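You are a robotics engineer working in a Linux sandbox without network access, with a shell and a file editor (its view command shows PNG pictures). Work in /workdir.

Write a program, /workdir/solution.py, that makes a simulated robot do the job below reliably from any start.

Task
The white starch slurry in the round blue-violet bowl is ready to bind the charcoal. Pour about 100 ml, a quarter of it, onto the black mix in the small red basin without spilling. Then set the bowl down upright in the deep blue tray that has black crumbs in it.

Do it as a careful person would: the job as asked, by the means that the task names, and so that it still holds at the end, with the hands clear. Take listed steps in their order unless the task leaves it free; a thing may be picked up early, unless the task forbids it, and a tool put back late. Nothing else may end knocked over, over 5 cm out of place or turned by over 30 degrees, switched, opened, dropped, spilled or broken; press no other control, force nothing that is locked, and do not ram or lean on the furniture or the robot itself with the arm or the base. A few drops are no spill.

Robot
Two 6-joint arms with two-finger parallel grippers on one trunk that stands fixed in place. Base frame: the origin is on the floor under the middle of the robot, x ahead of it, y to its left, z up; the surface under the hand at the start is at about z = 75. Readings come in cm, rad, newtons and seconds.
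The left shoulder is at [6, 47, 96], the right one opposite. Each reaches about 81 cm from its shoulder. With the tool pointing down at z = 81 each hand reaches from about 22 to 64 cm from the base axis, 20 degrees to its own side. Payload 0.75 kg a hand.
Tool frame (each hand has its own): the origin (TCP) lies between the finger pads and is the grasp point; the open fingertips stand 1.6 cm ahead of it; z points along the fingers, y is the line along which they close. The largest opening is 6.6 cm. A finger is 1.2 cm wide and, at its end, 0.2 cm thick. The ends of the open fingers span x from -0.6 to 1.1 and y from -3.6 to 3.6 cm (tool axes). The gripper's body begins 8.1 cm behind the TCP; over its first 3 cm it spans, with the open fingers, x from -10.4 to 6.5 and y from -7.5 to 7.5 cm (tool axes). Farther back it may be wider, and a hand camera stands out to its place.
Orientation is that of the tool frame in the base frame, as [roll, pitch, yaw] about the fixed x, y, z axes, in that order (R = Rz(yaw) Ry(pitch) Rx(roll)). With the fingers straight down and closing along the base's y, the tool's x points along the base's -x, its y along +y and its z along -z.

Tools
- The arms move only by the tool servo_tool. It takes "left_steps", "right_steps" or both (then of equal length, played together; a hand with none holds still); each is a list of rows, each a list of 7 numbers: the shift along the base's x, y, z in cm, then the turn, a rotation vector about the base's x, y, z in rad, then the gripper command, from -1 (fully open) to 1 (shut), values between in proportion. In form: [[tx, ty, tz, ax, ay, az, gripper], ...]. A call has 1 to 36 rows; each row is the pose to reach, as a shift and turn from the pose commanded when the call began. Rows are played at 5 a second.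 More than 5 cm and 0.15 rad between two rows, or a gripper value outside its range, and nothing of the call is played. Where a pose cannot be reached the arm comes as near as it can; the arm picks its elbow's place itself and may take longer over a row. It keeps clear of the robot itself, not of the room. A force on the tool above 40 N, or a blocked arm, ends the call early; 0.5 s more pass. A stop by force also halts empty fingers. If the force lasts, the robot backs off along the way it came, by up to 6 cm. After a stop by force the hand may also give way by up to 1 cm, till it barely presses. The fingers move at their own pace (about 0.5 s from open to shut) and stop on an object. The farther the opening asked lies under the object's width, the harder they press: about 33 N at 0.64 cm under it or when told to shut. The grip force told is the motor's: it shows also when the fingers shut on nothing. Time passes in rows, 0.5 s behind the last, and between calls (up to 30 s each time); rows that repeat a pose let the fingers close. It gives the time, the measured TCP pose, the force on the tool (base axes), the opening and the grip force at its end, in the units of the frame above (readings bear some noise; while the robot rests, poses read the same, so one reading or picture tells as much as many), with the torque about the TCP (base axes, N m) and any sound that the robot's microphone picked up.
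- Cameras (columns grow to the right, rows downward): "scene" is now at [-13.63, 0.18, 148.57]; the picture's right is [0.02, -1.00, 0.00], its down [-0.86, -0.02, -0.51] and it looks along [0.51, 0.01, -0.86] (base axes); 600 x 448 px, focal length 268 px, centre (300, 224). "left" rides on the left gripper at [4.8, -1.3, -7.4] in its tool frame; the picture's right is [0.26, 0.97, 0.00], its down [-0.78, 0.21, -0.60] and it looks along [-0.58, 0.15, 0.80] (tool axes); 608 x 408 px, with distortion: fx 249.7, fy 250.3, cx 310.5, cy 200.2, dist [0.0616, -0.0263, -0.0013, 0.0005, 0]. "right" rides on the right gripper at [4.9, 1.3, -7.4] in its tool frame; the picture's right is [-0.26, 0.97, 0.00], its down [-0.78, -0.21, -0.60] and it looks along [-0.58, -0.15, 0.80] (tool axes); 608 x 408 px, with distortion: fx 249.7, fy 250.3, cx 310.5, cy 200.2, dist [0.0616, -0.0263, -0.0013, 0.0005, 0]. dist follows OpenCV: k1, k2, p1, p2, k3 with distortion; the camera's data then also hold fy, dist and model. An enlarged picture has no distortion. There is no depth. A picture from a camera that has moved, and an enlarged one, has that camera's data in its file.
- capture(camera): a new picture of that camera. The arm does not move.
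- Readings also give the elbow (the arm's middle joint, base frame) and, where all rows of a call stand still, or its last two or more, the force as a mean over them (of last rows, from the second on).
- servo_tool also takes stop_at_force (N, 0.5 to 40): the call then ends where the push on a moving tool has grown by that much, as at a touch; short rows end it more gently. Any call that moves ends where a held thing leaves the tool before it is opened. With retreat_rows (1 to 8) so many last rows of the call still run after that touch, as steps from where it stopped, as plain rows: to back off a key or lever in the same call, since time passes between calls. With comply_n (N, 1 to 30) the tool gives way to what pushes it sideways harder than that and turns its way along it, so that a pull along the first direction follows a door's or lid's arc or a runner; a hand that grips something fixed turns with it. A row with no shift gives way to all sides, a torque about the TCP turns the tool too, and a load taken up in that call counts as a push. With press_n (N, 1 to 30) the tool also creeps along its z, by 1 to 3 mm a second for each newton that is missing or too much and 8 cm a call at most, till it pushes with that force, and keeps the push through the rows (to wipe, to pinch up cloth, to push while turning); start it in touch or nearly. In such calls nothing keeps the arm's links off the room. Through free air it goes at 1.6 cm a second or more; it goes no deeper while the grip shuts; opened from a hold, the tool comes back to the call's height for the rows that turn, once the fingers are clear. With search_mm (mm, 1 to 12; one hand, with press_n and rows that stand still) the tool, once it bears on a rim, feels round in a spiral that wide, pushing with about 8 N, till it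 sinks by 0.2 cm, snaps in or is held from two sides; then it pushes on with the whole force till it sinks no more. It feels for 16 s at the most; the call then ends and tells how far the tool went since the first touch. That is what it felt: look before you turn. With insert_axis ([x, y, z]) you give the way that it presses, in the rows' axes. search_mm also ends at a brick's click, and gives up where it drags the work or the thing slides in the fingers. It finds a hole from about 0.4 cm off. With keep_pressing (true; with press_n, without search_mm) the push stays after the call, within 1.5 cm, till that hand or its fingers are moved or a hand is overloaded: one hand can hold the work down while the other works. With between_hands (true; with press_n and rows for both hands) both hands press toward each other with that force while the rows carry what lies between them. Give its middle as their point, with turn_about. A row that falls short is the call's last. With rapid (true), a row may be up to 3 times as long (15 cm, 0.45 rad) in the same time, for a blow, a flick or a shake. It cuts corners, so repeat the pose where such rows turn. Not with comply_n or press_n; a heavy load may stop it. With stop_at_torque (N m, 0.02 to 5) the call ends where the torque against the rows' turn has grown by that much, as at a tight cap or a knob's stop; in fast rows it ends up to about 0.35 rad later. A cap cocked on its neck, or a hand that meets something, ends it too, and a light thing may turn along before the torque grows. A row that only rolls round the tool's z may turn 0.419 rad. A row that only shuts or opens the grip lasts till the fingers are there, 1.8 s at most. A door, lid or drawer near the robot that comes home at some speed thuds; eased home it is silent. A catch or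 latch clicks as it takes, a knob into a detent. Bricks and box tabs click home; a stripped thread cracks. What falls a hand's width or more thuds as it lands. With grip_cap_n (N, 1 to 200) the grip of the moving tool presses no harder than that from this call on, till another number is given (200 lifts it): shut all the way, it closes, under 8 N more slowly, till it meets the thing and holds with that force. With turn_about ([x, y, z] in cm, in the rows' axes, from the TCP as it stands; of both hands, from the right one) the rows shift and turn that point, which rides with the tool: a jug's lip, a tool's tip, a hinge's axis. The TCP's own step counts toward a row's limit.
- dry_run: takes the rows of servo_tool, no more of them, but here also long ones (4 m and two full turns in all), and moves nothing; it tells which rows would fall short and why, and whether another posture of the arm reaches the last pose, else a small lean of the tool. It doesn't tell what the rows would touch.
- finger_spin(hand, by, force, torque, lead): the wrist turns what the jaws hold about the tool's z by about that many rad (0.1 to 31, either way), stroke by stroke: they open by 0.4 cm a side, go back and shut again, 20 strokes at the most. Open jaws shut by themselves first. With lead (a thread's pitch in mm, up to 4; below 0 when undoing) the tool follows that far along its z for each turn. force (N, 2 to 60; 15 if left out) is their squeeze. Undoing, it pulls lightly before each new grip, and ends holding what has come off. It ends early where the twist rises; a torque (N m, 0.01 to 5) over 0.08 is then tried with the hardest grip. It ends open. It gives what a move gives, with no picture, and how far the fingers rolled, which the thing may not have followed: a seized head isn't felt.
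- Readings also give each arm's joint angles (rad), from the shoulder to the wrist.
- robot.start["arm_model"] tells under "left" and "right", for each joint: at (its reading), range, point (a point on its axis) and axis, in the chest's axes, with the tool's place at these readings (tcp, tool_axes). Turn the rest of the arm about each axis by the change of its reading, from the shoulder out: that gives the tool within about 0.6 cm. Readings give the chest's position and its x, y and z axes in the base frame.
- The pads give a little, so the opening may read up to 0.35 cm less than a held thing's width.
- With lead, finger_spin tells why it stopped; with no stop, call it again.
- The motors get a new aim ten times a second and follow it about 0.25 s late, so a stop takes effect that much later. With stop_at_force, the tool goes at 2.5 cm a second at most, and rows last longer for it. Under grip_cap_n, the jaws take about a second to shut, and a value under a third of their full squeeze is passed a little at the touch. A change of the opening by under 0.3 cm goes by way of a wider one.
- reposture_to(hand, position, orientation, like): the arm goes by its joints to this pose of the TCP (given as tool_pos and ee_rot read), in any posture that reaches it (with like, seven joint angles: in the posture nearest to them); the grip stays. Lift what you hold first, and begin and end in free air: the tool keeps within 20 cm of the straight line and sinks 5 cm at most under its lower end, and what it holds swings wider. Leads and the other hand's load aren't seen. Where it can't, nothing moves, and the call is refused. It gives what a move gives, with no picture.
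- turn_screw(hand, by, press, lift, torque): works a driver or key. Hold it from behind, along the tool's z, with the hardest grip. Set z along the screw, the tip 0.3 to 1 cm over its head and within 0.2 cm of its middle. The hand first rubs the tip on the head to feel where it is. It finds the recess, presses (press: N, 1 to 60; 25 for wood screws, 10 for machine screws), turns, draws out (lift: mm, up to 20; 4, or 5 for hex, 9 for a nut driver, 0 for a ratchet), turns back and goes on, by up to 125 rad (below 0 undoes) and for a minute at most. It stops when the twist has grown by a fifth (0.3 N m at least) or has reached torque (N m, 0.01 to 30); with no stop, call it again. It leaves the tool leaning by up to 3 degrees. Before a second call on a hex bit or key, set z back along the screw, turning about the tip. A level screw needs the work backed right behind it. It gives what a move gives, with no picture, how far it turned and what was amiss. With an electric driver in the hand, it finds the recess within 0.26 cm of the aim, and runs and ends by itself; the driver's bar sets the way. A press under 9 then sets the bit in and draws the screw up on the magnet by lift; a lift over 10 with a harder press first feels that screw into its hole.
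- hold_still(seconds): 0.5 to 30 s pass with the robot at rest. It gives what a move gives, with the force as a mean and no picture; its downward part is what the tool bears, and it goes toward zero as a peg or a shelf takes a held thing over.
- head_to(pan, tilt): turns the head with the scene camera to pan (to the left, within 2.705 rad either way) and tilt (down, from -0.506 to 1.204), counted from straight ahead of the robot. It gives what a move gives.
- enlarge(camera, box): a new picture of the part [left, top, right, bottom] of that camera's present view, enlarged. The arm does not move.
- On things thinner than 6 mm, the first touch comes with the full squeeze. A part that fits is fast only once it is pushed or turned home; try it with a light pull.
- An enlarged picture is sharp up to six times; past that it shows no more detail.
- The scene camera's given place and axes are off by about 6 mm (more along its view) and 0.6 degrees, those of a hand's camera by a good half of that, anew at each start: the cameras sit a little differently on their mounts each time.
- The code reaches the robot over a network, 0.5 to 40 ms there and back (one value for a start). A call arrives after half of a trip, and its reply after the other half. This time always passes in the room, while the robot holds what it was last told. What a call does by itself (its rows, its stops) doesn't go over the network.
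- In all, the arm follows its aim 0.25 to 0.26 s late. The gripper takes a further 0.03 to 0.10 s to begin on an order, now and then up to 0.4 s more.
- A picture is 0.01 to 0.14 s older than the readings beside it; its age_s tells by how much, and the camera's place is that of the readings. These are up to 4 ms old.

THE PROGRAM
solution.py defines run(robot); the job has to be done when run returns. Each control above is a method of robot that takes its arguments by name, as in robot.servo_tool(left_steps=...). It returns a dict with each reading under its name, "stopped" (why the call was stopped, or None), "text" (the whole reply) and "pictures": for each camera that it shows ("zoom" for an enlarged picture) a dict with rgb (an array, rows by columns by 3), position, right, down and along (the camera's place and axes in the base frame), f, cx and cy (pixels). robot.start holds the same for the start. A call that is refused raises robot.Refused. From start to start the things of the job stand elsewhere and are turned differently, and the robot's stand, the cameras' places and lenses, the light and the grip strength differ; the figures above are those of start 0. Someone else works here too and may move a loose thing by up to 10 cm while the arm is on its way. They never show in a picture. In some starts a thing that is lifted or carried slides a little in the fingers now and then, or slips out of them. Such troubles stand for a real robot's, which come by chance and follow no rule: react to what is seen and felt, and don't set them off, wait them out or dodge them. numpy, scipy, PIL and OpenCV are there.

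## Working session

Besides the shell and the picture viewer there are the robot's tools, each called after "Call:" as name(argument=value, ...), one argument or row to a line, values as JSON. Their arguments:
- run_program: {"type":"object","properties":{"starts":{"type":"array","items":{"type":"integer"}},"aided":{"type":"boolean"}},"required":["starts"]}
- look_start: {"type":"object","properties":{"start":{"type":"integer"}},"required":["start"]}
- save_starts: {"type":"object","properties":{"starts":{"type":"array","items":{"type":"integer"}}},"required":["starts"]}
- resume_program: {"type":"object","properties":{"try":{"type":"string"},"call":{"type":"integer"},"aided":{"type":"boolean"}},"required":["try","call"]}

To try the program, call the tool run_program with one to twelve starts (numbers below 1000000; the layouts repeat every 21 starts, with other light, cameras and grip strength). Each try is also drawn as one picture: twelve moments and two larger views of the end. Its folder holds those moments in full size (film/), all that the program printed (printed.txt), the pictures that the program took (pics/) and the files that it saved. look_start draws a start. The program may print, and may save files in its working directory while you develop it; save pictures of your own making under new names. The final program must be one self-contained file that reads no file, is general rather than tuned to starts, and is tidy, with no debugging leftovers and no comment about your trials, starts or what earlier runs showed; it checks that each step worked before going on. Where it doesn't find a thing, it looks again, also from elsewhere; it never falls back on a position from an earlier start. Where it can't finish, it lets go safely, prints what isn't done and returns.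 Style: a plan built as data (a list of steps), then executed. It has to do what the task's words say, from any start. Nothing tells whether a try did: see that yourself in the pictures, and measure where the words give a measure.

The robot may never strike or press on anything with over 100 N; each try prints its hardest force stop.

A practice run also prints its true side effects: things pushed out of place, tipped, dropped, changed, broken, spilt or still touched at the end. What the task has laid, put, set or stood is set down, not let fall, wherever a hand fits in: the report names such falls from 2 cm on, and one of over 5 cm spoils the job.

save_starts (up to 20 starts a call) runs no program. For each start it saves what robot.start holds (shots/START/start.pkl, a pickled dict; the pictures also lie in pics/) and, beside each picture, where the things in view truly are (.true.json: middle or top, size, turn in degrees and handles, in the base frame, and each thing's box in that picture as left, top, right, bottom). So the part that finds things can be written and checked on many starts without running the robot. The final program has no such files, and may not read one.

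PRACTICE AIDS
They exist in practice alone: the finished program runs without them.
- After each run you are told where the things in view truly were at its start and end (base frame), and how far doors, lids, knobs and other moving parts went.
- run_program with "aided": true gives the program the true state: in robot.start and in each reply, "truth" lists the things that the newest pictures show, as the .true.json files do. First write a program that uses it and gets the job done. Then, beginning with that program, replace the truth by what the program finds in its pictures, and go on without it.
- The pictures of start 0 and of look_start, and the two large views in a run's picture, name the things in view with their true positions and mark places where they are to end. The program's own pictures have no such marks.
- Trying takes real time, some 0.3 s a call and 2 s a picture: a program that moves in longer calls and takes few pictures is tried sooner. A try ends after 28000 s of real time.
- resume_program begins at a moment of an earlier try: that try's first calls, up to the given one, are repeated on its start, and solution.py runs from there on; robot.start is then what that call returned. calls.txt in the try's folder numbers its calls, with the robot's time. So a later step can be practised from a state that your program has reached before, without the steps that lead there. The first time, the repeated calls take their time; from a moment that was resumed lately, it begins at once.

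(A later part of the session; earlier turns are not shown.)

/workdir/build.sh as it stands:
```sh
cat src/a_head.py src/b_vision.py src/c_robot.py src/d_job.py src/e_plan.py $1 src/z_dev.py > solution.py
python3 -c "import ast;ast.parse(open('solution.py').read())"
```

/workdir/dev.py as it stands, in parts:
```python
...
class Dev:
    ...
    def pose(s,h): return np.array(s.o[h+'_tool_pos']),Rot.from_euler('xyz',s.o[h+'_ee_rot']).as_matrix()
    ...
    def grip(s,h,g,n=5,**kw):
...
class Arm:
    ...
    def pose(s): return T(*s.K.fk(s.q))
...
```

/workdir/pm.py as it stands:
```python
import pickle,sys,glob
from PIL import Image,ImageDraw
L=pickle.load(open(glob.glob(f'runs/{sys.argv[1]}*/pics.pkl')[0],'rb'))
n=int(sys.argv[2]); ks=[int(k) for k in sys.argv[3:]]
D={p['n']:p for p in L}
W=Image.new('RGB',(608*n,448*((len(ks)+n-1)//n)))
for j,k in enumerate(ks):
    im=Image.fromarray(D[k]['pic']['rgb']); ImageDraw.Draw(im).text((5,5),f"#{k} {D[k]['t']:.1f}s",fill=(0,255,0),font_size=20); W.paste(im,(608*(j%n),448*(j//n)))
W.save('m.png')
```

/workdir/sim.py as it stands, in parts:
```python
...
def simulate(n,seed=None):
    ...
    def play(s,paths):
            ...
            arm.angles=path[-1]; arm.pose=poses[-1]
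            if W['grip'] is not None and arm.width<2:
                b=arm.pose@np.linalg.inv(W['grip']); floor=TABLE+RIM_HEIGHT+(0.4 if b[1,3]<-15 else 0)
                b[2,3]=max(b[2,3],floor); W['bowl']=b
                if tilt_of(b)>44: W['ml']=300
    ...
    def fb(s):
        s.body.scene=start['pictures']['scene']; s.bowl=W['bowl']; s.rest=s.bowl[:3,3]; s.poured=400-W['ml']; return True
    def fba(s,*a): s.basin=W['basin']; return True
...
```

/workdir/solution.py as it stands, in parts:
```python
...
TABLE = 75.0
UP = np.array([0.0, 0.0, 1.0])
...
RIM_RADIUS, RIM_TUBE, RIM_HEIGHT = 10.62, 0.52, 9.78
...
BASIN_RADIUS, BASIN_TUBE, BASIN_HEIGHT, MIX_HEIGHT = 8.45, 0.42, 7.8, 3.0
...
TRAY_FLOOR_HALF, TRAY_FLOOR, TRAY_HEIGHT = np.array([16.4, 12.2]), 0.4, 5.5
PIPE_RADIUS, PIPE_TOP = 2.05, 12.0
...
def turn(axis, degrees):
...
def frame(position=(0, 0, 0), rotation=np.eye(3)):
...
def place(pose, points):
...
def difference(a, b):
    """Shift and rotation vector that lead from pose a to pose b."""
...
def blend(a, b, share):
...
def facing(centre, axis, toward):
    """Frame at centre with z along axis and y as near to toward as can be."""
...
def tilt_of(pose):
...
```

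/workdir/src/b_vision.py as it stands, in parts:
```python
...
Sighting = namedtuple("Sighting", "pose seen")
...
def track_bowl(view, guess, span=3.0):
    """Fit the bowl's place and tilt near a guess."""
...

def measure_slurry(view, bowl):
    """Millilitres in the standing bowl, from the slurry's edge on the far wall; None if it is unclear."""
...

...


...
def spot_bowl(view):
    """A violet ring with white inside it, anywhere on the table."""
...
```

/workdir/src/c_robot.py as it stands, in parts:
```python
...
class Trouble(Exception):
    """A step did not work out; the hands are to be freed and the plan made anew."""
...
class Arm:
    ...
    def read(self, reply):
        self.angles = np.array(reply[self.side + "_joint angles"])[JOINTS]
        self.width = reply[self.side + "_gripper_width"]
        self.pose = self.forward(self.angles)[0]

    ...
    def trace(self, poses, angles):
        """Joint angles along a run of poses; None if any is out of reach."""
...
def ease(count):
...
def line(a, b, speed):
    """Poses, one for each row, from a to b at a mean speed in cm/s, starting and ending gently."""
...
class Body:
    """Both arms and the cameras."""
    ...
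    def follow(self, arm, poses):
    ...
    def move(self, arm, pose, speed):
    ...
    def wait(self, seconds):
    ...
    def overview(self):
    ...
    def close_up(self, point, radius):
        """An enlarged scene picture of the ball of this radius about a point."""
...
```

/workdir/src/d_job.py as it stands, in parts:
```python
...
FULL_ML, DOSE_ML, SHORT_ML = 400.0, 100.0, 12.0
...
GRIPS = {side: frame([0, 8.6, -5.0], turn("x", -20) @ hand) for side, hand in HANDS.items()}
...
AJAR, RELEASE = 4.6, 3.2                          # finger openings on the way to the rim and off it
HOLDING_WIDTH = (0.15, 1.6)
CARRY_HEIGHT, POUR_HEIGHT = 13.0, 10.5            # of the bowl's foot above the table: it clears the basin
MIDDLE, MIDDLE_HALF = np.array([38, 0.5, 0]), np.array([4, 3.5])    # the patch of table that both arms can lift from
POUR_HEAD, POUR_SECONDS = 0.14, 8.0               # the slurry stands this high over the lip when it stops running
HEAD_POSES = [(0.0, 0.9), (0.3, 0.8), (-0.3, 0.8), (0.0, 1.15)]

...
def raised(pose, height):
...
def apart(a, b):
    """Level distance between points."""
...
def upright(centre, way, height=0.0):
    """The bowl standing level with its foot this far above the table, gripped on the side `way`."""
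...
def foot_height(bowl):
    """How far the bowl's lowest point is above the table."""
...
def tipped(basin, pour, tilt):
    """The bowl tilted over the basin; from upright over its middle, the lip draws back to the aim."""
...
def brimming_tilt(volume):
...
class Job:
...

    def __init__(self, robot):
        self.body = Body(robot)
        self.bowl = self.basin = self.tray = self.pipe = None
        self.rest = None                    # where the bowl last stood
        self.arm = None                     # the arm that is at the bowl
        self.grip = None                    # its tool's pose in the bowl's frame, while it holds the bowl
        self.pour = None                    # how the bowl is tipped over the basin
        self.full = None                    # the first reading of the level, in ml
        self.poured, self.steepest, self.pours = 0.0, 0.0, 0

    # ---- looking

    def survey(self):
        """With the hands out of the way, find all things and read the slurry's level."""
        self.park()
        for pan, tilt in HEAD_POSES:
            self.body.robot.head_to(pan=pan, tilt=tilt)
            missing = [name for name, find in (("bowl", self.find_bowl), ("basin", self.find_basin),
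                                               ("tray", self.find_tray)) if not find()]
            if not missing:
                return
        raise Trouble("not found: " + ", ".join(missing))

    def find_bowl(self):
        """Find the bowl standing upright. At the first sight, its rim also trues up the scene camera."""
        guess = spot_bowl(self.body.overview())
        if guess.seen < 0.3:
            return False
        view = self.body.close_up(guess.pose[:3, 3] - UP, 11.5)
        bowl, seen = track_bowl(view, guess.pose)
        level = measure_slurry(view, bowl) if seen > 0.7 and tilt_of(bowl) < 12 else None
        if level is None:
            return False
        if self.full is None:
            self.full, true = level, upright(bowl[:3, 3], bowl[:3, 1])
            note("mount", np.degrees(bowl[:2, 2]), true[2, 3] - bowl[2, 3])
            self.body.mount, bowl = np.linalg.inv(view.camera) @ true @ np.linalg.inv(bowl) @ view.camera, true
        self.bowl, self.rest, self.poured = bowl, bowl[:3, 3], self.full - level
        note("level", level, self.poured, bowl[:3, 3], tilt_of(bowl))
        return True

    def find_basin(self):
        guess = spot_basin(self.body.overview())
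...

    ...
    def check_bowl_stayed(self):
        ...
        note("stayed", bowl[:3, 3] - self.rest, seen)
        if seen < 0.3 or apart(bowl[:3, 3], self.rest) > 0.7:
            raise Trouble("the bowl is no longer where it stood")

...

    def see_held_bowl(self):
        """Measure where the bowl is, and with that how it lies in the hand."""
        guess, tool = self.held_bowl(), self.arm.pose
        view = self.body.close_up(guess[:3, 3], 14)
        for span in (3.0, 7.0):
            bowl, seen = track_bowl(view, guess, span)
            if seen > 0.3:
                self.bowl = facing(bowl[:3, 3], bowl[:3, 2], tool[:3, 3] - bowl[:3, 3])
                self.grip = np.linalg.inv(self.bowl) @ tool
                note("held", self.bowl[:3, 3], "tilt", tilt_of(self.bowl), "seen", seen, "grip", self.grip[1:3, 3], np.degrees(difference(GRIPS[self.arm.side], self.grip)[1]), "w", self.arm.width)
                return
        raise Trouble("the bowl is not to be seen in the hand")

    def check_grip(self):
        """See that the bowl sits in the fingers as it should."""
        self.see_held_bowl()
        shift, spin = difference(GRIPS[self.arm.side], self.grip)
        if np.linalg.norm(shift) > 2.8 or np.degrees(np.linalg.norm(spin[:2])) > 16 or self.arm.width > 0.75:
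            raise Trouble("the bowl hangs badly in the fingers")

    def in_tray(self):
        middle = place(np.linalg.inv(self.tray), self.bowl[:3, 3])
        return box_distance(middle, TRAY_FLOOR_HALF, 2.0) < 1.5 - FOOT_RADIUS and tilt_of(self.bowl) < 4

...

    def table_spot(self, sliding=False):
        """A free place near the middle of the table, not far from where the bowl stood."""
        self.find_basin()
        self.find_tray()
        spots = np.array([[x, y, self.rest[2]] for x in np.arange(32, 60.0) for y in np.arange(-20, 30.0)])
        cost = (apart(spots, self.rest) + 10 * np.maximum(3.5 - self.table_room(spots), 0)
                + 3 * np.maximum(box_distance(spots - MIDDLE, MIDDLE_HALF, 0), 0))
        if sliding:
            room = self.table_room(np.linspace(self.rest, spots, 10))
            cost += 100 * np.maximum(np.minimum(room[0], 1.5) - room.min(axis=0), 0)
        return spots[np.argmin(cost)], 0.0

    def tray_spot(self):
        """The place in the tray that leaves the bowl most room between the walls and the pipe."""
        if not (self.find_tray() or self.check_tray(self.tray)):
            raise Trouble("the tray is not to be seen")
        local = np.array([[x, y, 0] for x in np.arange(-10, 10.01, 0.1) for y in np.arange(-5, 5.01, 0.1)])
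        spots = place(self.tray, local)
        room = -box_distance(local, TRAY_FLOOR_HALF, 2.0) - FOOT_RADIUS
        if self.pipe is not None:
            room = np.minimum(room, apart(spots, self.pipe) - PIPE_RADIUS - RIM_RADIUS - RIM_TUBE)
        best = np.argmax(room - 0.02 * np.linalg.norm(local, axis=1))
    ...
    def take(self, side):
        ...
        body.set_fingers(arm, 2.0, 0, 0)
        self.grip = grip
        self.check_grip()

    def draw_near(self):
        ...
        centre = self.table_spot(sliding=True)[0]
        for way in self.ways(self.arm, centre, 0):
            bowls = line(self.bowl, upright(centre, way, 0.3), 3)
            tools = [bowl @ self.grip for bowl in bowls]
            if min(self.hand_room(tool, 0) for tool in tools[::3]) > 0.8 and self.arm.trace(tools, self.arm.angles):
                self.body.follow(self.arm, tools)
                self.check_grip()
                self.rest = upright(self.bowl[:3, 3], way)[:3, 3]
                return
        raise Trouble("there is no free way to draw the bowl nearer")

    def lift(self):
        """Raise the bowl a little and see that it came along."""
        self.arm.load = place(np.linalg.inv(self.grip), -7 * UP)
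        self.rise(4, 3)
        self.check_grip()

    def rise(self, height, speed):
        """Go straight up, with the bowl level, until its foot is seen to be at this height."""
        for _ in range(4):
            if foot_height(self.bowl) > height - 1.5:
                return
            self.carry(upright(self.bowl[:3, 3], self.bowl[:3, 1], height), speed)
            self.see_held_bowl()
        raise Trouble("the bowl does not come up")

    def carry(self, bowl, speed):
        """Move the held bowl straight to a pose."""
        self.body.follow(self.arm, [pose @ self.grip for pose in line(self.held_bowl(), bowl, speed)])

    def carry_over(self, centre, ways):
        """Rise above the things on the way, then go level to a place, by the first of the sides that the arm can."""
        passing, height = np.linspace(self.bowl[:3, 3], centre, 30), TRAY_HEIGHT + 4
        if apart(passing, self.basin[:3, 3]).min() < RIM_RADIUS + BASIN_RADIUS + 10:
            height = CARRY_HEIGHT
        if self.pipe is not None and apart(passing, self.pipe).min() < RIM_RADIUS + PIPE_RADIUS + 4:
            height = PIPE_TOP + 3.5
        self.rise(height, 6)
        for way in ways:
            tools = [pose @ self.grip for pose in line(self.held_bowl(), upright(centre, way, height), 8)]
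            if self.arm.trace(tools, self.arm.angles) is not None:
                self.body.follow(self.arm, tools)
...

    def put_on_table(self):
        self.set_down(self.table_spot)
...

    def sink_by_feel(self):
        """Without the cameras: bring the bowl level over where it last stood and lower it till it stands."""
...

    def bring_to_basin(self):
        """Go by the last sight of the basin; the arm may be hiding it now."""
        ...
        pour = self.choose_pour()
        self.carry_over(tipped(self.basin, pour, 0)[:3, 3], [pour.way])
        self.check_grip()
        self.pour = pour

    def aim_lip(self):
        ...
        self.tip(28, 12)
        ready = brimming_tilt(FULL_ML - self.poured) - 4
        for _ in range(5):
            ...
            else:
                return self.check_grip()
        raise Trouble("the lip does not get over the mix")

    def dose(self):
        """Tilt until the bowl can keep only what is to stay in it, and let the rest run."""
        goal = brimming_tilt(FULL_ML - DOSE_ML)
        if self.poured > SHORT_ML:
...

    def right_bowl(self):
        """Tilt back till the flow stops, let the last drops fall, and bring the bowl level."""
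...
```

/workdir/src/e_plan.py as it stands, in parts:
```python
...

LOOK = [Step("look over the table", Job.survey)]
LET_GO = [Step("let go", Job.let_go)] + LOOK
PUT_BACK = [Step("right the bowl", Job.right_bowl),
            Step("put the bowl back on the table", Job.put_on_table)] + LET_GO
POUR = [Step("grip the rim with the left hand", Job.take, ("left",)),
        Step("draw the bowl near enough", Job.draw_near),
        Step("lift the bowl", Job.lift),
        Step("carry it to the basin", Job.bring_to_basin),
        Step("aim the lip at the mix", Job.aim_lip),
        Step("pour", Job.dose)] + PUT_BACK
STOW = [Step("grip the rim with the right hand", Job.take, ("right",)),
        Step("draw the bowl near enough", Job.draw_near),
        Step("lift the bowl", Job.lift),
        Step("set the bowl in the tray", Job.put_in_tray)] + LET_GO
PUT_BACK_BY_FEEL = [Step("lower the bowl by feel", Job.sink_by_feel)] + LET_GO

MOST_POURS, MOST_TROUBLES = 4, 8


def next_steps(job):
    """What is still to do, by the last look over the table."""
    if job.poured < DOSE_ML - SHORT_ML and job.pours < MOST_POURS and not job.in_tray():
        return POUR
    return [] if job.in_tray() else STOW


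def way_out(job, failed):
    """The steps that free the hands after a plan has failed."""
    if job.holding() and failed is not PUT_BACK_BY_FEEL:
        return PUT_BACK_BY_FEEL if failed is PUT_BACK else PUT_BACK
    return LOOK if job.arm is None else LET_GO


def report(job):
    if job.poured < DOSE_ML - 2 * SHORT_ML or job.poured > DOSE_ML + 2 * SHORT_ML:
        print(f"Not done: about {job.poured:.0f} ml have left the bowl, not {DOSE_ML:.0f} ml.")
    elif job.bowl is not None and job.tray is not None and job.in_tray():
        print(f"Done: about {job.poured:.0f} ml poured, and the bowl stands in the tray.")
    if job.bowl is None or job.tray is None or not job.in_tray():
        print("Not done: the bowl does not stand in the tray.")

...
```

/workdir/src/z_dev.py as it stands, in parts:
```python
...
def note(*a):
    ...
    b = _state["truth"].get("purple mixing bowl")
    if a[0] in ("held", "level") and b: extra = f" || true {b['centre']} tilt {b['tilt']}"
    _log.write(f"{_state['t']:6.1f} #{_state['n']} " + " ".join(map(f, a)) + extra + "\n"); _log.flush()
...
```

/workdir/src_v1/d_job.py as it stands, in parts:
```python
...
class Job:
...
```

View /workdir/m.png

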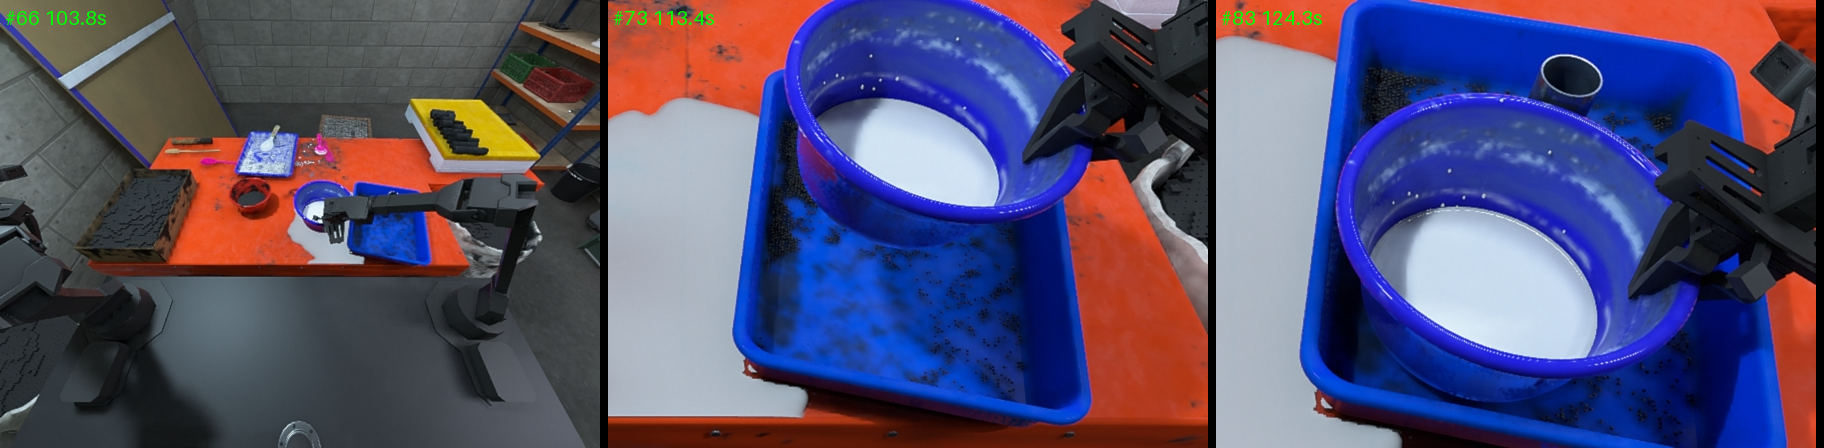

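```bash
cd /workdir && awk '/#131 == put/{f=1} f' runs/017_start17/notes.txt | head -12 | cut -c1-200;  awk '/#157 level/{f=1} f' runs/017_start17/notes.txt | grep -v "basin \[\|tray \[\|stayed" | head -24 | cut -c1-200; python3 pm.py 017_start17 3 137 138 98
```

```text
 187.5 #131 == put the bowl back on the table
 187.5 #133 basin [46.21,22.93,82.8 ] 0.58
 187.5 #135 tray [ 47.67,-38.8 , 80.25] 0.81 pipe [ 50.27,-44.7 , 86.75] 0.83
 187.5 #135 ways [(140, 2.84), (100, 3.12), (110, 3.32)]
 193.6 #137 held [ 29.37,  1.64,105.72] tilt 11.03 seen 0.31 grip [  8.83,-12.98] [ 21.02, -1.71,121.62] w 0.31 || true [42.6, -2.6, 91.3] tilt 8
 193.6 #139 basin [46.2 ,22.92,82.8 ] 0.67
 193.6 #141 tray [ 47.69,-38.82, 80.24] 0.82 pipe [ 50.29,-44.62, 86.74] 0.83
 193.6 #141 ways [(140, 2.84), (100, 3.12), (110, 3.32)]
 199.9 #143 TROUBLE the bowl is not to be seen in the hand
 199.9 #143 == right the bowl
 199.9 #143 == put the bowl back on the table
 199.9 #146 tray [ 47.66,-38.8 , 80.25] 0.82 pipe [ 50.26,-44.6 , 86.75] 0.83
 225.9 #157 level 273.98 122.81 [50.25,11.52,84.72] 0.28 || true [51.8, 9.9, 80.1] tilt 0
 225.9 #161 == grip the rim with the right hand
 225.9 #161 ways [(230, 23.19), (0, inf), (20, inf)]
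 239.5 #166 hand sees [ 2.07,-2.85,-0.99] [ 2.95,-0.44] 0.44
 249.0 #172 held [49.66,11.49,84.87] tilt 1.46 seen 0.69 grip [ 9.77,-5.58] [  2.1 , -4.06,-20.39] w 0.37 || true [51.3, 9.9, 80.3] tilt 2
 249.0 #172 == draw the bowl near enough
 249.0 #172 burden 20.74
 249.0 #176 ways [(250, 1.16), (260, 1.44), (240, 1.52)]
 254.7 #178 held [41.94, 4.31,84.82] tilt 0.54 seen 0.78 grip [ 9.8 ,-5.59] [  2.41, -3.17,-21.85] w 0.37 || true [43.4, 2.8, 80.2] tilt 0
 254.7 #178 == lift the bowl
 257.5 #180 held [43.12, 5.54,87.11] tilt 3.11 seen 0.77 grip [10.35,-3.28] [ -2.21, -3.74,-18.65] w 0.42 || true [44.4, 3.8, 82.6] tilt 3
 259.4 #182 held [44.7 , 7.11,85.77] tilt 8.18 seen 0.74 grip [11.71,-0.05] [-13.08, -2.81,-17.21] w 1.04 || true [46.0, 5.1, 81.1] tilt 8
 262.5 #184 TROUBLE the bowl is not to be seen in the hand
 262.5 #184 == right the bowl
 262.5 #184 == put the bowl back on the table
 262.5 #188 ways [(250, 1.16), (260, 1.44), (240, 1.52)]
 266.2 #190 held [45.35, 9.76,96.57] tilt 3.93 seen 0.31 grip [14.01, 2.46] [-10.55, -5.17,-17.4 ] w 0.98 || true [44.9, 4.8, 91.1] tilt 15
 268.0 #192 TROUBLE the bowl is not to be seen in the hand
 268.0 #192 == lower the bowl by feel
 279.0 #196 == let go
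 286.0 #199 == look over the table
 297.1 #204 level 280.57 116.22 [40.48, 1.91,84.78] 0.17 || true [41.9, 0.4, 80.1] tilt 0
 297.1 #208 == grip the rim with the right hand
 297.1 #208 ways [(260, 0.31), (250, 0.53), (270, 0.56)]
```

View /workdir/m.png

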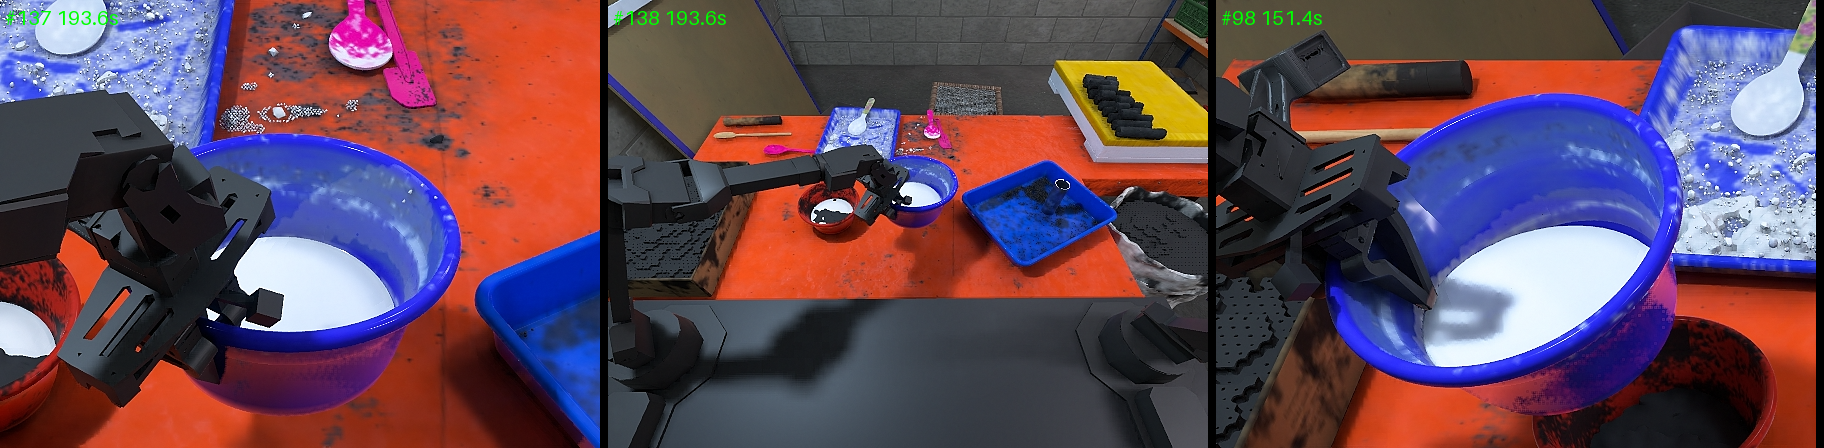

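```bash
cd /workdir && python3 - <<'EOF'
def sub(path, old, new):
    s=open(path).read(); assert s.count(old)==1,(path,old,s.count(old)); open(path,'w').write(s.replace(old,new))
def between(path, a, b, new):
    s=open(path).read(); i=s.index(a); k=s.index(b,i) if b else len(s); open(path,'w').write(s[:i]+new+s[k:])
v='src/b_vision.py'
sub(v,'''def measure_slurry(view, bowl):''','''def search_bowl(view, guess):
    """Fit the bowl near a guess; if that is not clear, also as if it had drooped or swung."""
    best = Sighting(guess, 0.0)
    for droop, swing in [(0, 0)] + [(x, y) for x in (0, 8, -8, 16, 26, 36) for y in (0, 8, -8)]:
        sighting = track_bowl(view, guess @ frame([0, 0, -0.2 * droop], turn("xy", [droop, swing])), 5.0)
        if sighting.seen > best.seen and np.linalg.norm(sighting.pose[:3, 3] - guess[:3, 3]) < 5 + 0.3 * abs(droop):
            best = sighting
        if best.seen > 0.6:
            break
    return best


def measure_slurry(view, bowl):''')
r='src/c_robot.py'
sub(r,'''        self.width = reply[self.side + "_gripper_width"]
''','''        self.width, self.squeeze = reply[self.side + "_gripper_width"], reply[self.side + "_finger_force"]
        self.push = reply[self.side + "_contact_force"][2]
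''')
j='src/d_job.py'
between(j,'CARRY_HEIGHT, POUR_HEIGHT','HEAD_POSES','''CARRY_HEIGHT, POUR_HEIGHT = 11.5, 10.5            # of the bowl's foot above the table: it clears the basin
EASY_REACH = 60.0                                 # a bowl this near to a shoulder can be lifted
POUR_HEAD, POUR_SECONDS = 0.06, 8.0               # the slurry stands this high over the lip when it stops running
''')
between(j,'    def __init__(self, robot):\n        self.body = Body','    def find_basin(self):','''    def __init__(self, robot):
        self.body = Body(robot)
        self.bowl = self.basin = self.tray = self.pipe = None
        self.rest = None                    # where the bowl last stood
        self.arm = None                     # the arm that is at the bowl
        self.grip = None                    # its tool's pose in the bowl's frame, while it holds the bowl
        self.pinch = None                   # the fingers' width and force on the bowl's wall
        self.pour = None                    # how the bowl is tipped over the basin
        self.level = self.full = None       # the newest and the first reading of the slurry's level, in ml
        self.poured = self.spilt = 0.0
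        self.pours, self.steepest, self.unread = 0, 0.0, False

    # ---- looking

    def survey(self):
        """With the hands out of the way, find all things and read the slurry's level."""
        self.park()
        for pan, tilt in HEAD_POSES:
            self.body.robot.head_to(pan=pan, tilt=tilt)
            missing = [name for name, find in (("bowl", self.find_bowl), ("basin", self.find_basin),
                                               ("tray", self.find_tray)) if not find()]
            if not missing and (self.in_tray() or self.take_stock()):
                return
        raise Trouble("not found: " + ", ".join(missing or ["the slurry's level"]))

    def find_bowl(self):
        """Find the bowl standing upright. At the first sight, its rim also trues up the scene camera."""
        guess = spot_bowl(self.body.overview())
        if guess.seen < 0.3:
            return False
        view = self.body.close_up(guess.pose[:3, 3] - UP, 11.5)
        bowl, seen = track_bowl(view, guess.pose)
        if seen < 0.7 or tilt_of(bowl) > 12:
            return False
        self.level = measure_slurry(view, bowl)
        if self.bowl is None:
            true = upright(bowl[:3, 3], bowl[:3, 1])
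            note("mount", np.degrees(bowl[:2, 2]), true[2, 3] - bowl[2, 3])
            self.body.mount, bowl = np.linalg.inv(view.camera) @ true @ np.linalg.inv(bowl) @ view.camera, true
        self.bowl, self.rest = bowl, bowl[:3, 3]
        note("level", self.level, bowl[:3, 3], tilt_of(bowl))
        return True

    def take_stock(self):
        """Book what is newly missing from the bowl: as poured after a pour, else as spilt."""
        if self.level is None:
            return False
        self.full = self.full or self.level
        missing = self.full - self.level - self.poured - self.spilt
        if self.unread:
            self.poured += missing
        elif missing > 2 * SHORT_ML:
            self.spilt += missing
        self.unread = False
        note("stock", self.poured, self.spilt, "steepest", self.steepest)
        return True

''')
sub(j,"        if seen < 0.3 or apart(bowl[:3, 3], self.rest) > 0.7:","        if seen < 0.45 or apart(bowl[:3, 3], self.rest) > 0.7:")
between(j,'    def see_held_bowl(self):','    def in_tray(self):','''    def see_held_bowl(self):
        """Measure where the bowl is, and with that how it lies in the hand."""
        guess = self.held_bowl()
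        bowl, seen = search_bowl(self.body.close_up(guess[:3, 3], 14), guess)
        if seen < 0.45:
            self.bowl = guess
            raise Trouble("the bowl is not to be seen in the hand")
        self.bowl = facing(bowl[:3, 3], bowl[:3, 2], guess[:3, 1])
        self.grip = np.linalg.inv(self.bowl) @ self.arm.pose
        note("held", self.bowl[:3, 3], "tilt", tilt_of(self.bowl), "seen", seen, "grip", self.grip[:3, 3], np.degrees(difference(GRIPS[self.arm.side], self.grip)[1][:2]), "w", self.arm.width, "F", self.arm.push)

    def check_hold(self):
        """See and feel that the bowl has not shifted in the fingers since the last look."""
        before, (width, squeeze) = self.grip, self.pinch
        self.see_held_bowl()
        shift, spin = difference(before, self.grip)
        if shift[2] > 1.4 or np.degrees(np.linalg.norm(spin)) > 7 or self.arm.width > width + 0.15:
            self.pinch = self.arm.width, squeeze
            raise Trouble("the bowl has slid in the fingers")
        if self.arm.squeeze < 0.5 * squeeze:
            raise Trouble("the grip has gone slack")

''')
between(j,'    def table_spot(self, sliding=False):','    def tray_spot(self):','''    def table_spot(self, sliding=False):
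        """A free place that both arms can lift from, not far from where the bowl stood."""
        self.find_basin()
        self.find_tray()
        spots = np.array([[x, y, self.rest[2]] for x in np.arange(33, 60.0) for y in np.arange(-20, 30.0)])
        reach = np.max([apart(spots, arm.shoulder) for arm in self.body.arms.values()], axis=0)
        cost = (apart(spots, self.rest) + 10 * np.maximum(3.5 - self.table_room(spots), 0)
                + 3 * np.maximum(reach - EASY_REACH, 0))
        if sliding:
            room = self.table_room(np.linspace(self.rest, spots, 10))
            cost += 100 * np.maximum(np.minimum(room[0], 1.5) - room.min(axis=0), 0)
        return spots[np.argmin(cost)], 0.0

    def landing(self):
        """The place where the bowl can be let down from here without being carried on; None if there is none."""
        centre, way = self.bowl[:3, 3], self.bowl[:3, 1]
        if self.table_room(centre) > 1 and self.hand_room(upright(centre, way) @ GRIPS[self.arm.side], RELEASE) > 0.8:
            return centre
        return self.rest if apart(centre, self.rest) < 5 else None

''')
sub(j,'''        self.grip = grip
        self.check_grip()
''','''        self.grip, self.pinch = grip, (arm.width, arm.squeeze)
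        self.see_held_bowl()
        if arm.width > 0.7 or tilt_of(self.bowl) > 6:
            raise Trouble("the fingers sit badly on the wall")
''')
between(j,'        for way in self.ways(self.arm, centre, 0):','    def put_on_table(self):','''        for way in self.ways(self.arm, centre, 0):
            tools = [bowl @ GRIPS[self.arm.side] for bowl in line(self.bowl, upright(centre, way), 10)]
            if min(self.hand_room(tool, 0) for tool in tools) > 0.8 and self.arm.trace(tools, self.arm.angles):
                self.carry(upright(centre, way, 0.3), 3)
                self.rest = upright(self.bowl[:3, 3], way)[:3, 3]
                return
        raise Trouble("there is no free way to draw the bowl nearer")

    def lift(self):
        self.arm.load = place(np.linalg.inv(GRIPS[self.arm.side]), -7 * UP)
        self.rise(2.5)

    def rise(self, height):
        """Go straight up, with the bowl level, until its foot is seen to be at this height."""
        for _ in range(4):
            if foot_height(self.bowl) > height - 1.0:
                return
            self.carry(upright(self.bowl[:3, 3], self.bowl[:3, 1], height), 8)
        raise Trouble("the bowl does not come up")

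    def carry(self, goal, speed):
        """Move the held bowl straight to a pose, in short legs with a check of the hold after each."""
        start = self.held_bowl()
        shift, spin = difference(start, goal)
        legs = int(max(np.linalg.norm(shift) / 8, shift[2] / 2.5, np.degrees(np.linalg.norm(spin)) / 20) + 0.8) or 1
        for share in np.linspace(0, 1, legs + 1)[1:]:
            bowls = line(self.held_bowl(), blend(start, goal, share), speed)
            self.body.follow(self.arm, [bowl @ self.grip for bowl in bowls])
            self.check_hold()

    def carry_over(self, centre, ways):
        """Rise above the things on the way, then go level to a place, by the first of the sides that the arm can."""
        passing, height = np.linspace(self.bowl[:3, 3], centre, 30), TRAY_HEIGHT + 3
        if apart(passing, self.basin[:3, 3]).min() < RIM_RADIUS + BASIN_RADIUS + 10:
            height = CARRY_HEIGHT
        if self.pipe is not None and apart(passing, self.pipe).min() < RIM_RADIUS + PIPE_RADIUS + 3:
            height = PIPE_TOP + 2.5
        self.rise(height)
        for way in ways:
            goal = upright(centre, way, height)
            if self.arm.trace([bowl @ self.grip for bowl in line(self.bowl, goal, 10)], self.arm.angles):
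                return self.carry(goal, 7)
        raise Trouble(f"the {self.arm.side} arm can't carry the bowl there")

    def touch_down(self):
        """Sink in small steps until the hand is felt to bear on the standing bowl."""
        arm, idle = self.arm, 0
        for _ in range(20):
            height = arm.pose[2, 3]
            self.body.move(arm, raised(arm.pose, -0.6), 4)
            idle = idle + 1 if height - arm.pose[2, 3] < 0.25 else 0
            note("sink", height - arm.pose[2, 3], arm.push)
            if arm.push > 9 or idle == 2 or not self.holding():
                return
        raise Trouble("the bowl does not come to stand")

    def set_down(self, spot):
        """Take the bowl over the place that `spot` finds and let it down by stages, setting it right at each."""
        for _ in range(4):
            centre, floor = spot()
            if apart(self.held_bowl()[:3, 3], centre) < 2.5:
                break
            self.carry_over(centre, self.ways(self.arm, centre, RELEASE, floor))
        else:
            raise Trouble("the bowl does not get over its place")
        way = self.bowl[:3, 1]
        for height in (7.0, 3.5, 1.5):
            for _ in range(3 * (foot_height(self.bowl) > floor + height - 0.7)):
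                self.carry(upright(centre, way, floor + height), 5)
                if apart(self.bowl[:3, 3], centre) < 0.25 + 0.1 * height:
                    break
        self.touch_down()
        self.see_held_bowl()
        if foot_height(self.bowl) > floor + 1.3 or tilt_of(self.bowl) > 5:
            raise Trouble("the bowl has come down on something")

''')
between(j,'    def sink_by_feel(self):','    def bring_to_basin(self):','''    def lower(self):
        """Let the bowl down at once, however it hangs: briskly while even its rim would be clear, then by feel."""
        shift = (self.landing() - self.bowl[:3, 3]) * [1, 1, 0] + min(TABLE + RIM_HEIGHT + 1 - self.arm.pose[2, 3], 0) * UP
        self.body.move(self.arm, frame(shift) @ self.arm.pose, 10)
        self.touch_down()

    def retreat(self):
        """Without the cameras: bring the bowl level and high over where it last stood."""
        here = self.held_bowl()
        height = max(here[2, 3] - TABLE - RIM_HEIGHT, CARRY_HEIGHT + 1.5)
        for centre in (here[:3, 3], self.rest):
            self.bowl = upright(centre, here[:3, 1], height)
            self.body.move(self.arm, self.bowl @ self.grip, 6)

    # ---- pouring

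    def tip(self, tilt, rate):
        """Tilt the bowl over the basin at a rate in degrees a second, from wherever it now is."""
        first = tilt_of(self.held_bowl())
        for end in np.linspace(first, tilt, int(abs(tilt - first) / 17) + 2)[1:]:
            start = tilt_of(self.held_bowl())
            shift, spin = difference(tipped(self.basin, self.pour, start) @ self.grip, self.arm.pose)
            tools = []
            for share in ease(max(5 * abs(end - start) / rate, np.linalg.norm(shift)) + 2):
                tool = tipped(self.basin, self.pour, start + share * (end - start)) @ self.grip
                tools.append(frame(tool[:3, 3] + (1 - share) * shift,
                                   Rotation.from_rotvec((1 - share) * spin).as_matrix() @ tool[:3, :3]))
            self.body.follow(self.arm, tools)
            self.check_hold()

''')
sub(j,'''[pour.way])
        self.check_grip()
''','''[pour.way])
''')
sub(j,"ready = brimming_tilt(FULL_ML - self.poured) - 4","ready = brimming_tilt(FULL_ML - self.poured - self.spilt) - 3")
sub(j,"                return self.check_grip()\n","                return\n")
between(j,'        goal = brimming_tilt(FULL_ML - DOSE_ML)','    def right_bowl(self):','''        goal = brimming_tilt(FULL_ML - self.spilt - DOSE_ML)
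        if self.poured > SHORT_ML:
            goal += min(self.steepest - brimming_tilt(FULL_ML - self.spilt - self.poured), 1.0)
        note("goal", goal)
        self.pours, self.unread, waited = self.pours + 1, True, 0
        self.tip(goal - 1.5, 2)
        for _ in range(20):
            tilt = tilt_of(self.bowl)
            self.steepest = max(self.steepest, tilt)
            if waited >= POUR_SECONDS or tilt > goal + 0.7:
                break
            if tilt < goal - 0.2:
                self.tip(tilt + 0.65 * (goal - tilt), 1)
            else:
                self.body.wait(1.0)
                waited += 1.5
                self.check_hold()

''')
between('src/e_plan.py','LOOK = [',None,'''LOOK = [Step("look over the table", Job.survey)]
LET_GO = [Step("let go", Job.let_go)] + LOOK
PUT_BACK = [Step("right the bowl", Job.right_bowl),
            Step("put the bowl back on the table", Job.put_on_table)] + LET_GO
PUT_IN_TRAY = [Step("set the bowl in the tray", Job.put_in_tray)] + LET_GO
LIFT = [Step("draw the bowl near enough", Job.draw_near),
        Step("lift the bowl", Job.lift)]
POUR = [Step("grip the bowl with the left hand", Job.take, ("left",))] + LIFT + [
        Step("carry the bowl to the basin", Job.bring_to_basin),
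        Step("aim the lip at the mix", Job.aim_lip),
        Step("pour", Job.dose)] + PUT_BACK
STOW = [Step("grip the bowl with the right hand", Job.take, ("right",))] + LIFT + PUT_IN_TRAY
LOWER = [Step("lower the bowl", Job.lower)] + LET_GO
RETREAT = [Step("take the bowl back", Job.retreat)] + LOWER

MOST_POURS, MOST_TROUBLES = 4, 16


def next_steps(job):
    """What is still to do, by the last look over the table."""
    if job.in_tray():
        return []
    return POUR if job.poured < DOSE_ML - SHORT_ML and job.pours < MOST_POURS else STOW


def way_out(job, failures):
    """The steps that free the hands, after so many plans in a row have failed."""
    if job.arm is None:
        return LOOK
    if not job.holding() or failures > 5:
        return LET_GO
    if job.landing() is not None:
        return LOWER
    if failures > 3:
        return RETREAT
    return PUT_IN_TRAY if job.arm.side == "right" and failures < 3 else PUT_BACK


def report(job):
    undone = [text for text, failed in (
        (f"about {job.poured:.0f} ml are poured, not {DOSE_ML:.0f} ml", abs(job.poured - DOSE_ML) > 2 * SHORT_ML),
        (f"about {job.spilt:.0f} ml were spilt", job.spilt > 0),
        ("the bowl does not stand in the tray", job.bowl is None or job.tray is None or not job.in_tray())) if failed]
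    print("Not done: " + "; ".join(undone) + "." if undone else
          f"Done: about {job.poured:.0f} ml poured, and the bowl stands in the tray.")


def run(robot):
    job, plan, troubles, failures = Job(robot), LOOK, 0, 0
    while plan:
        for step in plan:
            note("==", step.what)
            try:
                step.action(job, *step.arguments)
            except (Trouble, robot.Refused) as trouble:
                print(f"Could not {step.what}: {trouble}.")
                note("TROUBLE", str(trouble))
                troubles, failures = troubles + 1, failures + 1
                plan = way_out(job, failures) if troubles < MOST_TROUBLES or job.arm is not None else []
                break
        else:
            plan, failures = next_steps(job) if troubles < MOST_TROUBLES else [], 0
    report(job)


''')
sub('src/z_dev.py','''    if a[0] in ("held", "level") and b''','''    if a[0] in ("held", "level", "sink") and b''')
sub('sim.py',"s.poured=400-W['ml']","s.level=W['ml']")
sub('sim.py',"            if W['grip'] is not None and arm.width<2:","            arm.push=0\n            if W['grip'] is not None and arm.width<2:")
sub('sim.py',"                b[2,3]=max(b[2,3],floor)","                arm.push=20*(b[2,3]<floor)\n                b[2,3]=max(b[2,3],floor)")
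EOF
python3 sim.py | cut -c1-200 | awk 'NR<10 || !/^Done/' | cut -d' ' -f1-8,20- | head -40; sh build.sh; python3 -c "
exec(open('solution.py').read().split('# ---- development')[0])
print([round(brimming_tilt(v),2) for v in (400,350,320,300,280)])"
```

```text
Done: about 100 ml poured, and the bowl
0  t 183 elbow 0.88 wrist 0.60 burden 17.5 el 1.09 (20, 0.74) B17.5 P0.5/90[ 1.39  1.34 14.75] (50, 0.21) (260, 0.38) B16.4 (310, 1.76)
Done: about 100 ml poured, and the bowl
1  t 185 elbow 1.09 wrist 0.56 burden 16.3 el 1.22 (80, 0.22) B16.2 P0.5/90[ 1.22  1.39 15.86] (90, 0.22) (250, 1.25) B16.3 (270, 0.8)
Done: about 100 ml poured, and the bowl
2  t 184 elbow 1.27 wrist 0.61 burden 16.7 el 1.41 (100, 0.22) B15.1 P0.5/90[ 1.41  1.31 14.55] (90, 0.22) (260, 0.34) B16.7 (250, 1.47)
Done: about 100 ml poured, and the bowl
3  t 184 elbow 0.94 wrist 0.51 burden 16.9 el 1.16 (140, 6.69) B19.0 (120, 0.96) P0.5/110[ 1.11  0.98 16.27] (120, 0.96) (260, 0.34) B16.9 (2
Done: about 100 ml poured, and the bowl
4  t 187 elbow 1.19 wrist 0.56 burden 17.0 el 1.43 (110, 0.59) B17.0 P0.5/90[ 1.44  1.31 14.28] (100, 0.32) (230, 2.41) B16.2 (290, 1.77)
5  t 180 elbow 1.12 wrist 0.41 burden 17.4 el 1.25 (130, 1.85) B14.6 P0.5/90[ 1.24  1.3  15.36] (80, 0.94) (260, 0.39) B16.7 (270, 0.29)
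6  t 189 elbow 1.07 wrist 0.65 burden 16.9 el 1.12 (120, 2.33) B17.7 (100, 0.31) P0.5/100[ 1.11  1.25 16.19] (100, 0.31) (260, 0.36) B16.8 (3
7  t 187 elbow 1.29 wrist 0.70 burden 16.9 el 1.40 (70, 0.22) B15.9 P0.5/90[ 1.49  1.24 13.85] (70, 0.22) (270, 0.36) B16.9 (300, 0.15)
8  t 187 elbow 0.88 wrist 0.58 burden 17.3 el 0.99 (130, 1.63) B17.0 P0.5/110[ 1.1   1.08 16.3 ] (100, 0.22) (250, 0.59) B16.5 (320, 4.45)
9  t 188 elbow 1.20 wrist 0.67 burden 16.7 el 1.21 (70, 0.22) B16.6 P0.5/90[ 1.21  1.38 15.89] (90, 0.22) (260, 0.32) B16.7 (270, 3.2)
10  t 185 elbow 1.30 wrist 0.63 burden 16.9 el 1.41 (110, 0.58) B16.9 P0.5/90[ 1.54  1.23 13.37] (100, 0.32) (260, 0.35) B16.8 (280, 1.78)
11  t 191 elbow 0.98 wrist 0.69 burden 16.9 el 1.16 (120, 6.0) B19.6 (100, 0.31) P0.5/100[ 1.13  1.27 16.03] (100, 0.31) (260, 0.36) B16.8 (2
12  t 184 elbow 1.15 wrist 0.52 burden 16.4 el 1.15 (90, 0.21) B15.6 P1.5/110[ 1.12  1.11 16.2 ] (90, 0.21) (270, 0.21) B16.4 (240, 0.37)
13  t 190 elbow 1.07 wrist 0.62 burden 17.3 el 1.21 (110, 1.24) B17.3 P0.5/90[ 1.46  1.16 13.69] (90, 0.73) (270, 0.22) B15.4 (330, 0.16)
14  t 184 elbow 1.20 wrist 0.41 burden 16.6 el 1.28 (130, 1.42) B15.6 P0.5/90[ 1.28  1.26 15.54] (100, 0.23) (260, 0.38) B16.6 (260, 3.02)
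15  t 185 elbow 1.01 wrist 0.58 burden 16.7 el 1.22 (140, 4.09) B17.8 (120, 1.4) P0.5/100[ 1.18  1.16 15.72] (120, 1.4) (260, 0.35) B16.7 (31
16  t 184 elbow 0.95 wrist 0.45 burden 16.4 el 1.29 (90, 0.39) B16.4 P0.5/90[ 1.29  1.4  15.38] (100, 0.26) (230, 1.88) B16.1 (250, 1.35)
17  t 186 elbow 0.82 wrist 0.19 burden 16.7 el 1.42 (120, 5.51) B17.9 (140, 2.65) P0.5/90[ 1.41  1.11 14.17] (140, 2.65) (270, 0.27) B16.7 (2
18  t 185 elbow 0.98 wrist 0.56 burden 16.1 el 1.45 (70, 0.22) B16.0 P0.5/90[ 1.44  1.19 13.87] (70, 0.22) (270, 0.21) B15.3 (260, 0.31)
19  t 184 elbow 1.27 wrist 0.48 burden 15.7 el 1.39 (90, 0.21) B15.6 P0.5/90[ 1.38  1.25 14.33] (90, 0.21) (270, 0.2) B15.7 (260, 0.77)
20  t 186 elbow 1.17 wrist 0.47 burden 17.3 el 1.26 (120, 1.55) B17.3 P0.5/90[ 1.25  1.3  15.32] (110, 0.44) (260, 0.35) B16.7 (250, 0.46)
[41.45, 43.44, 44.74, 45.66, 46.62]
```

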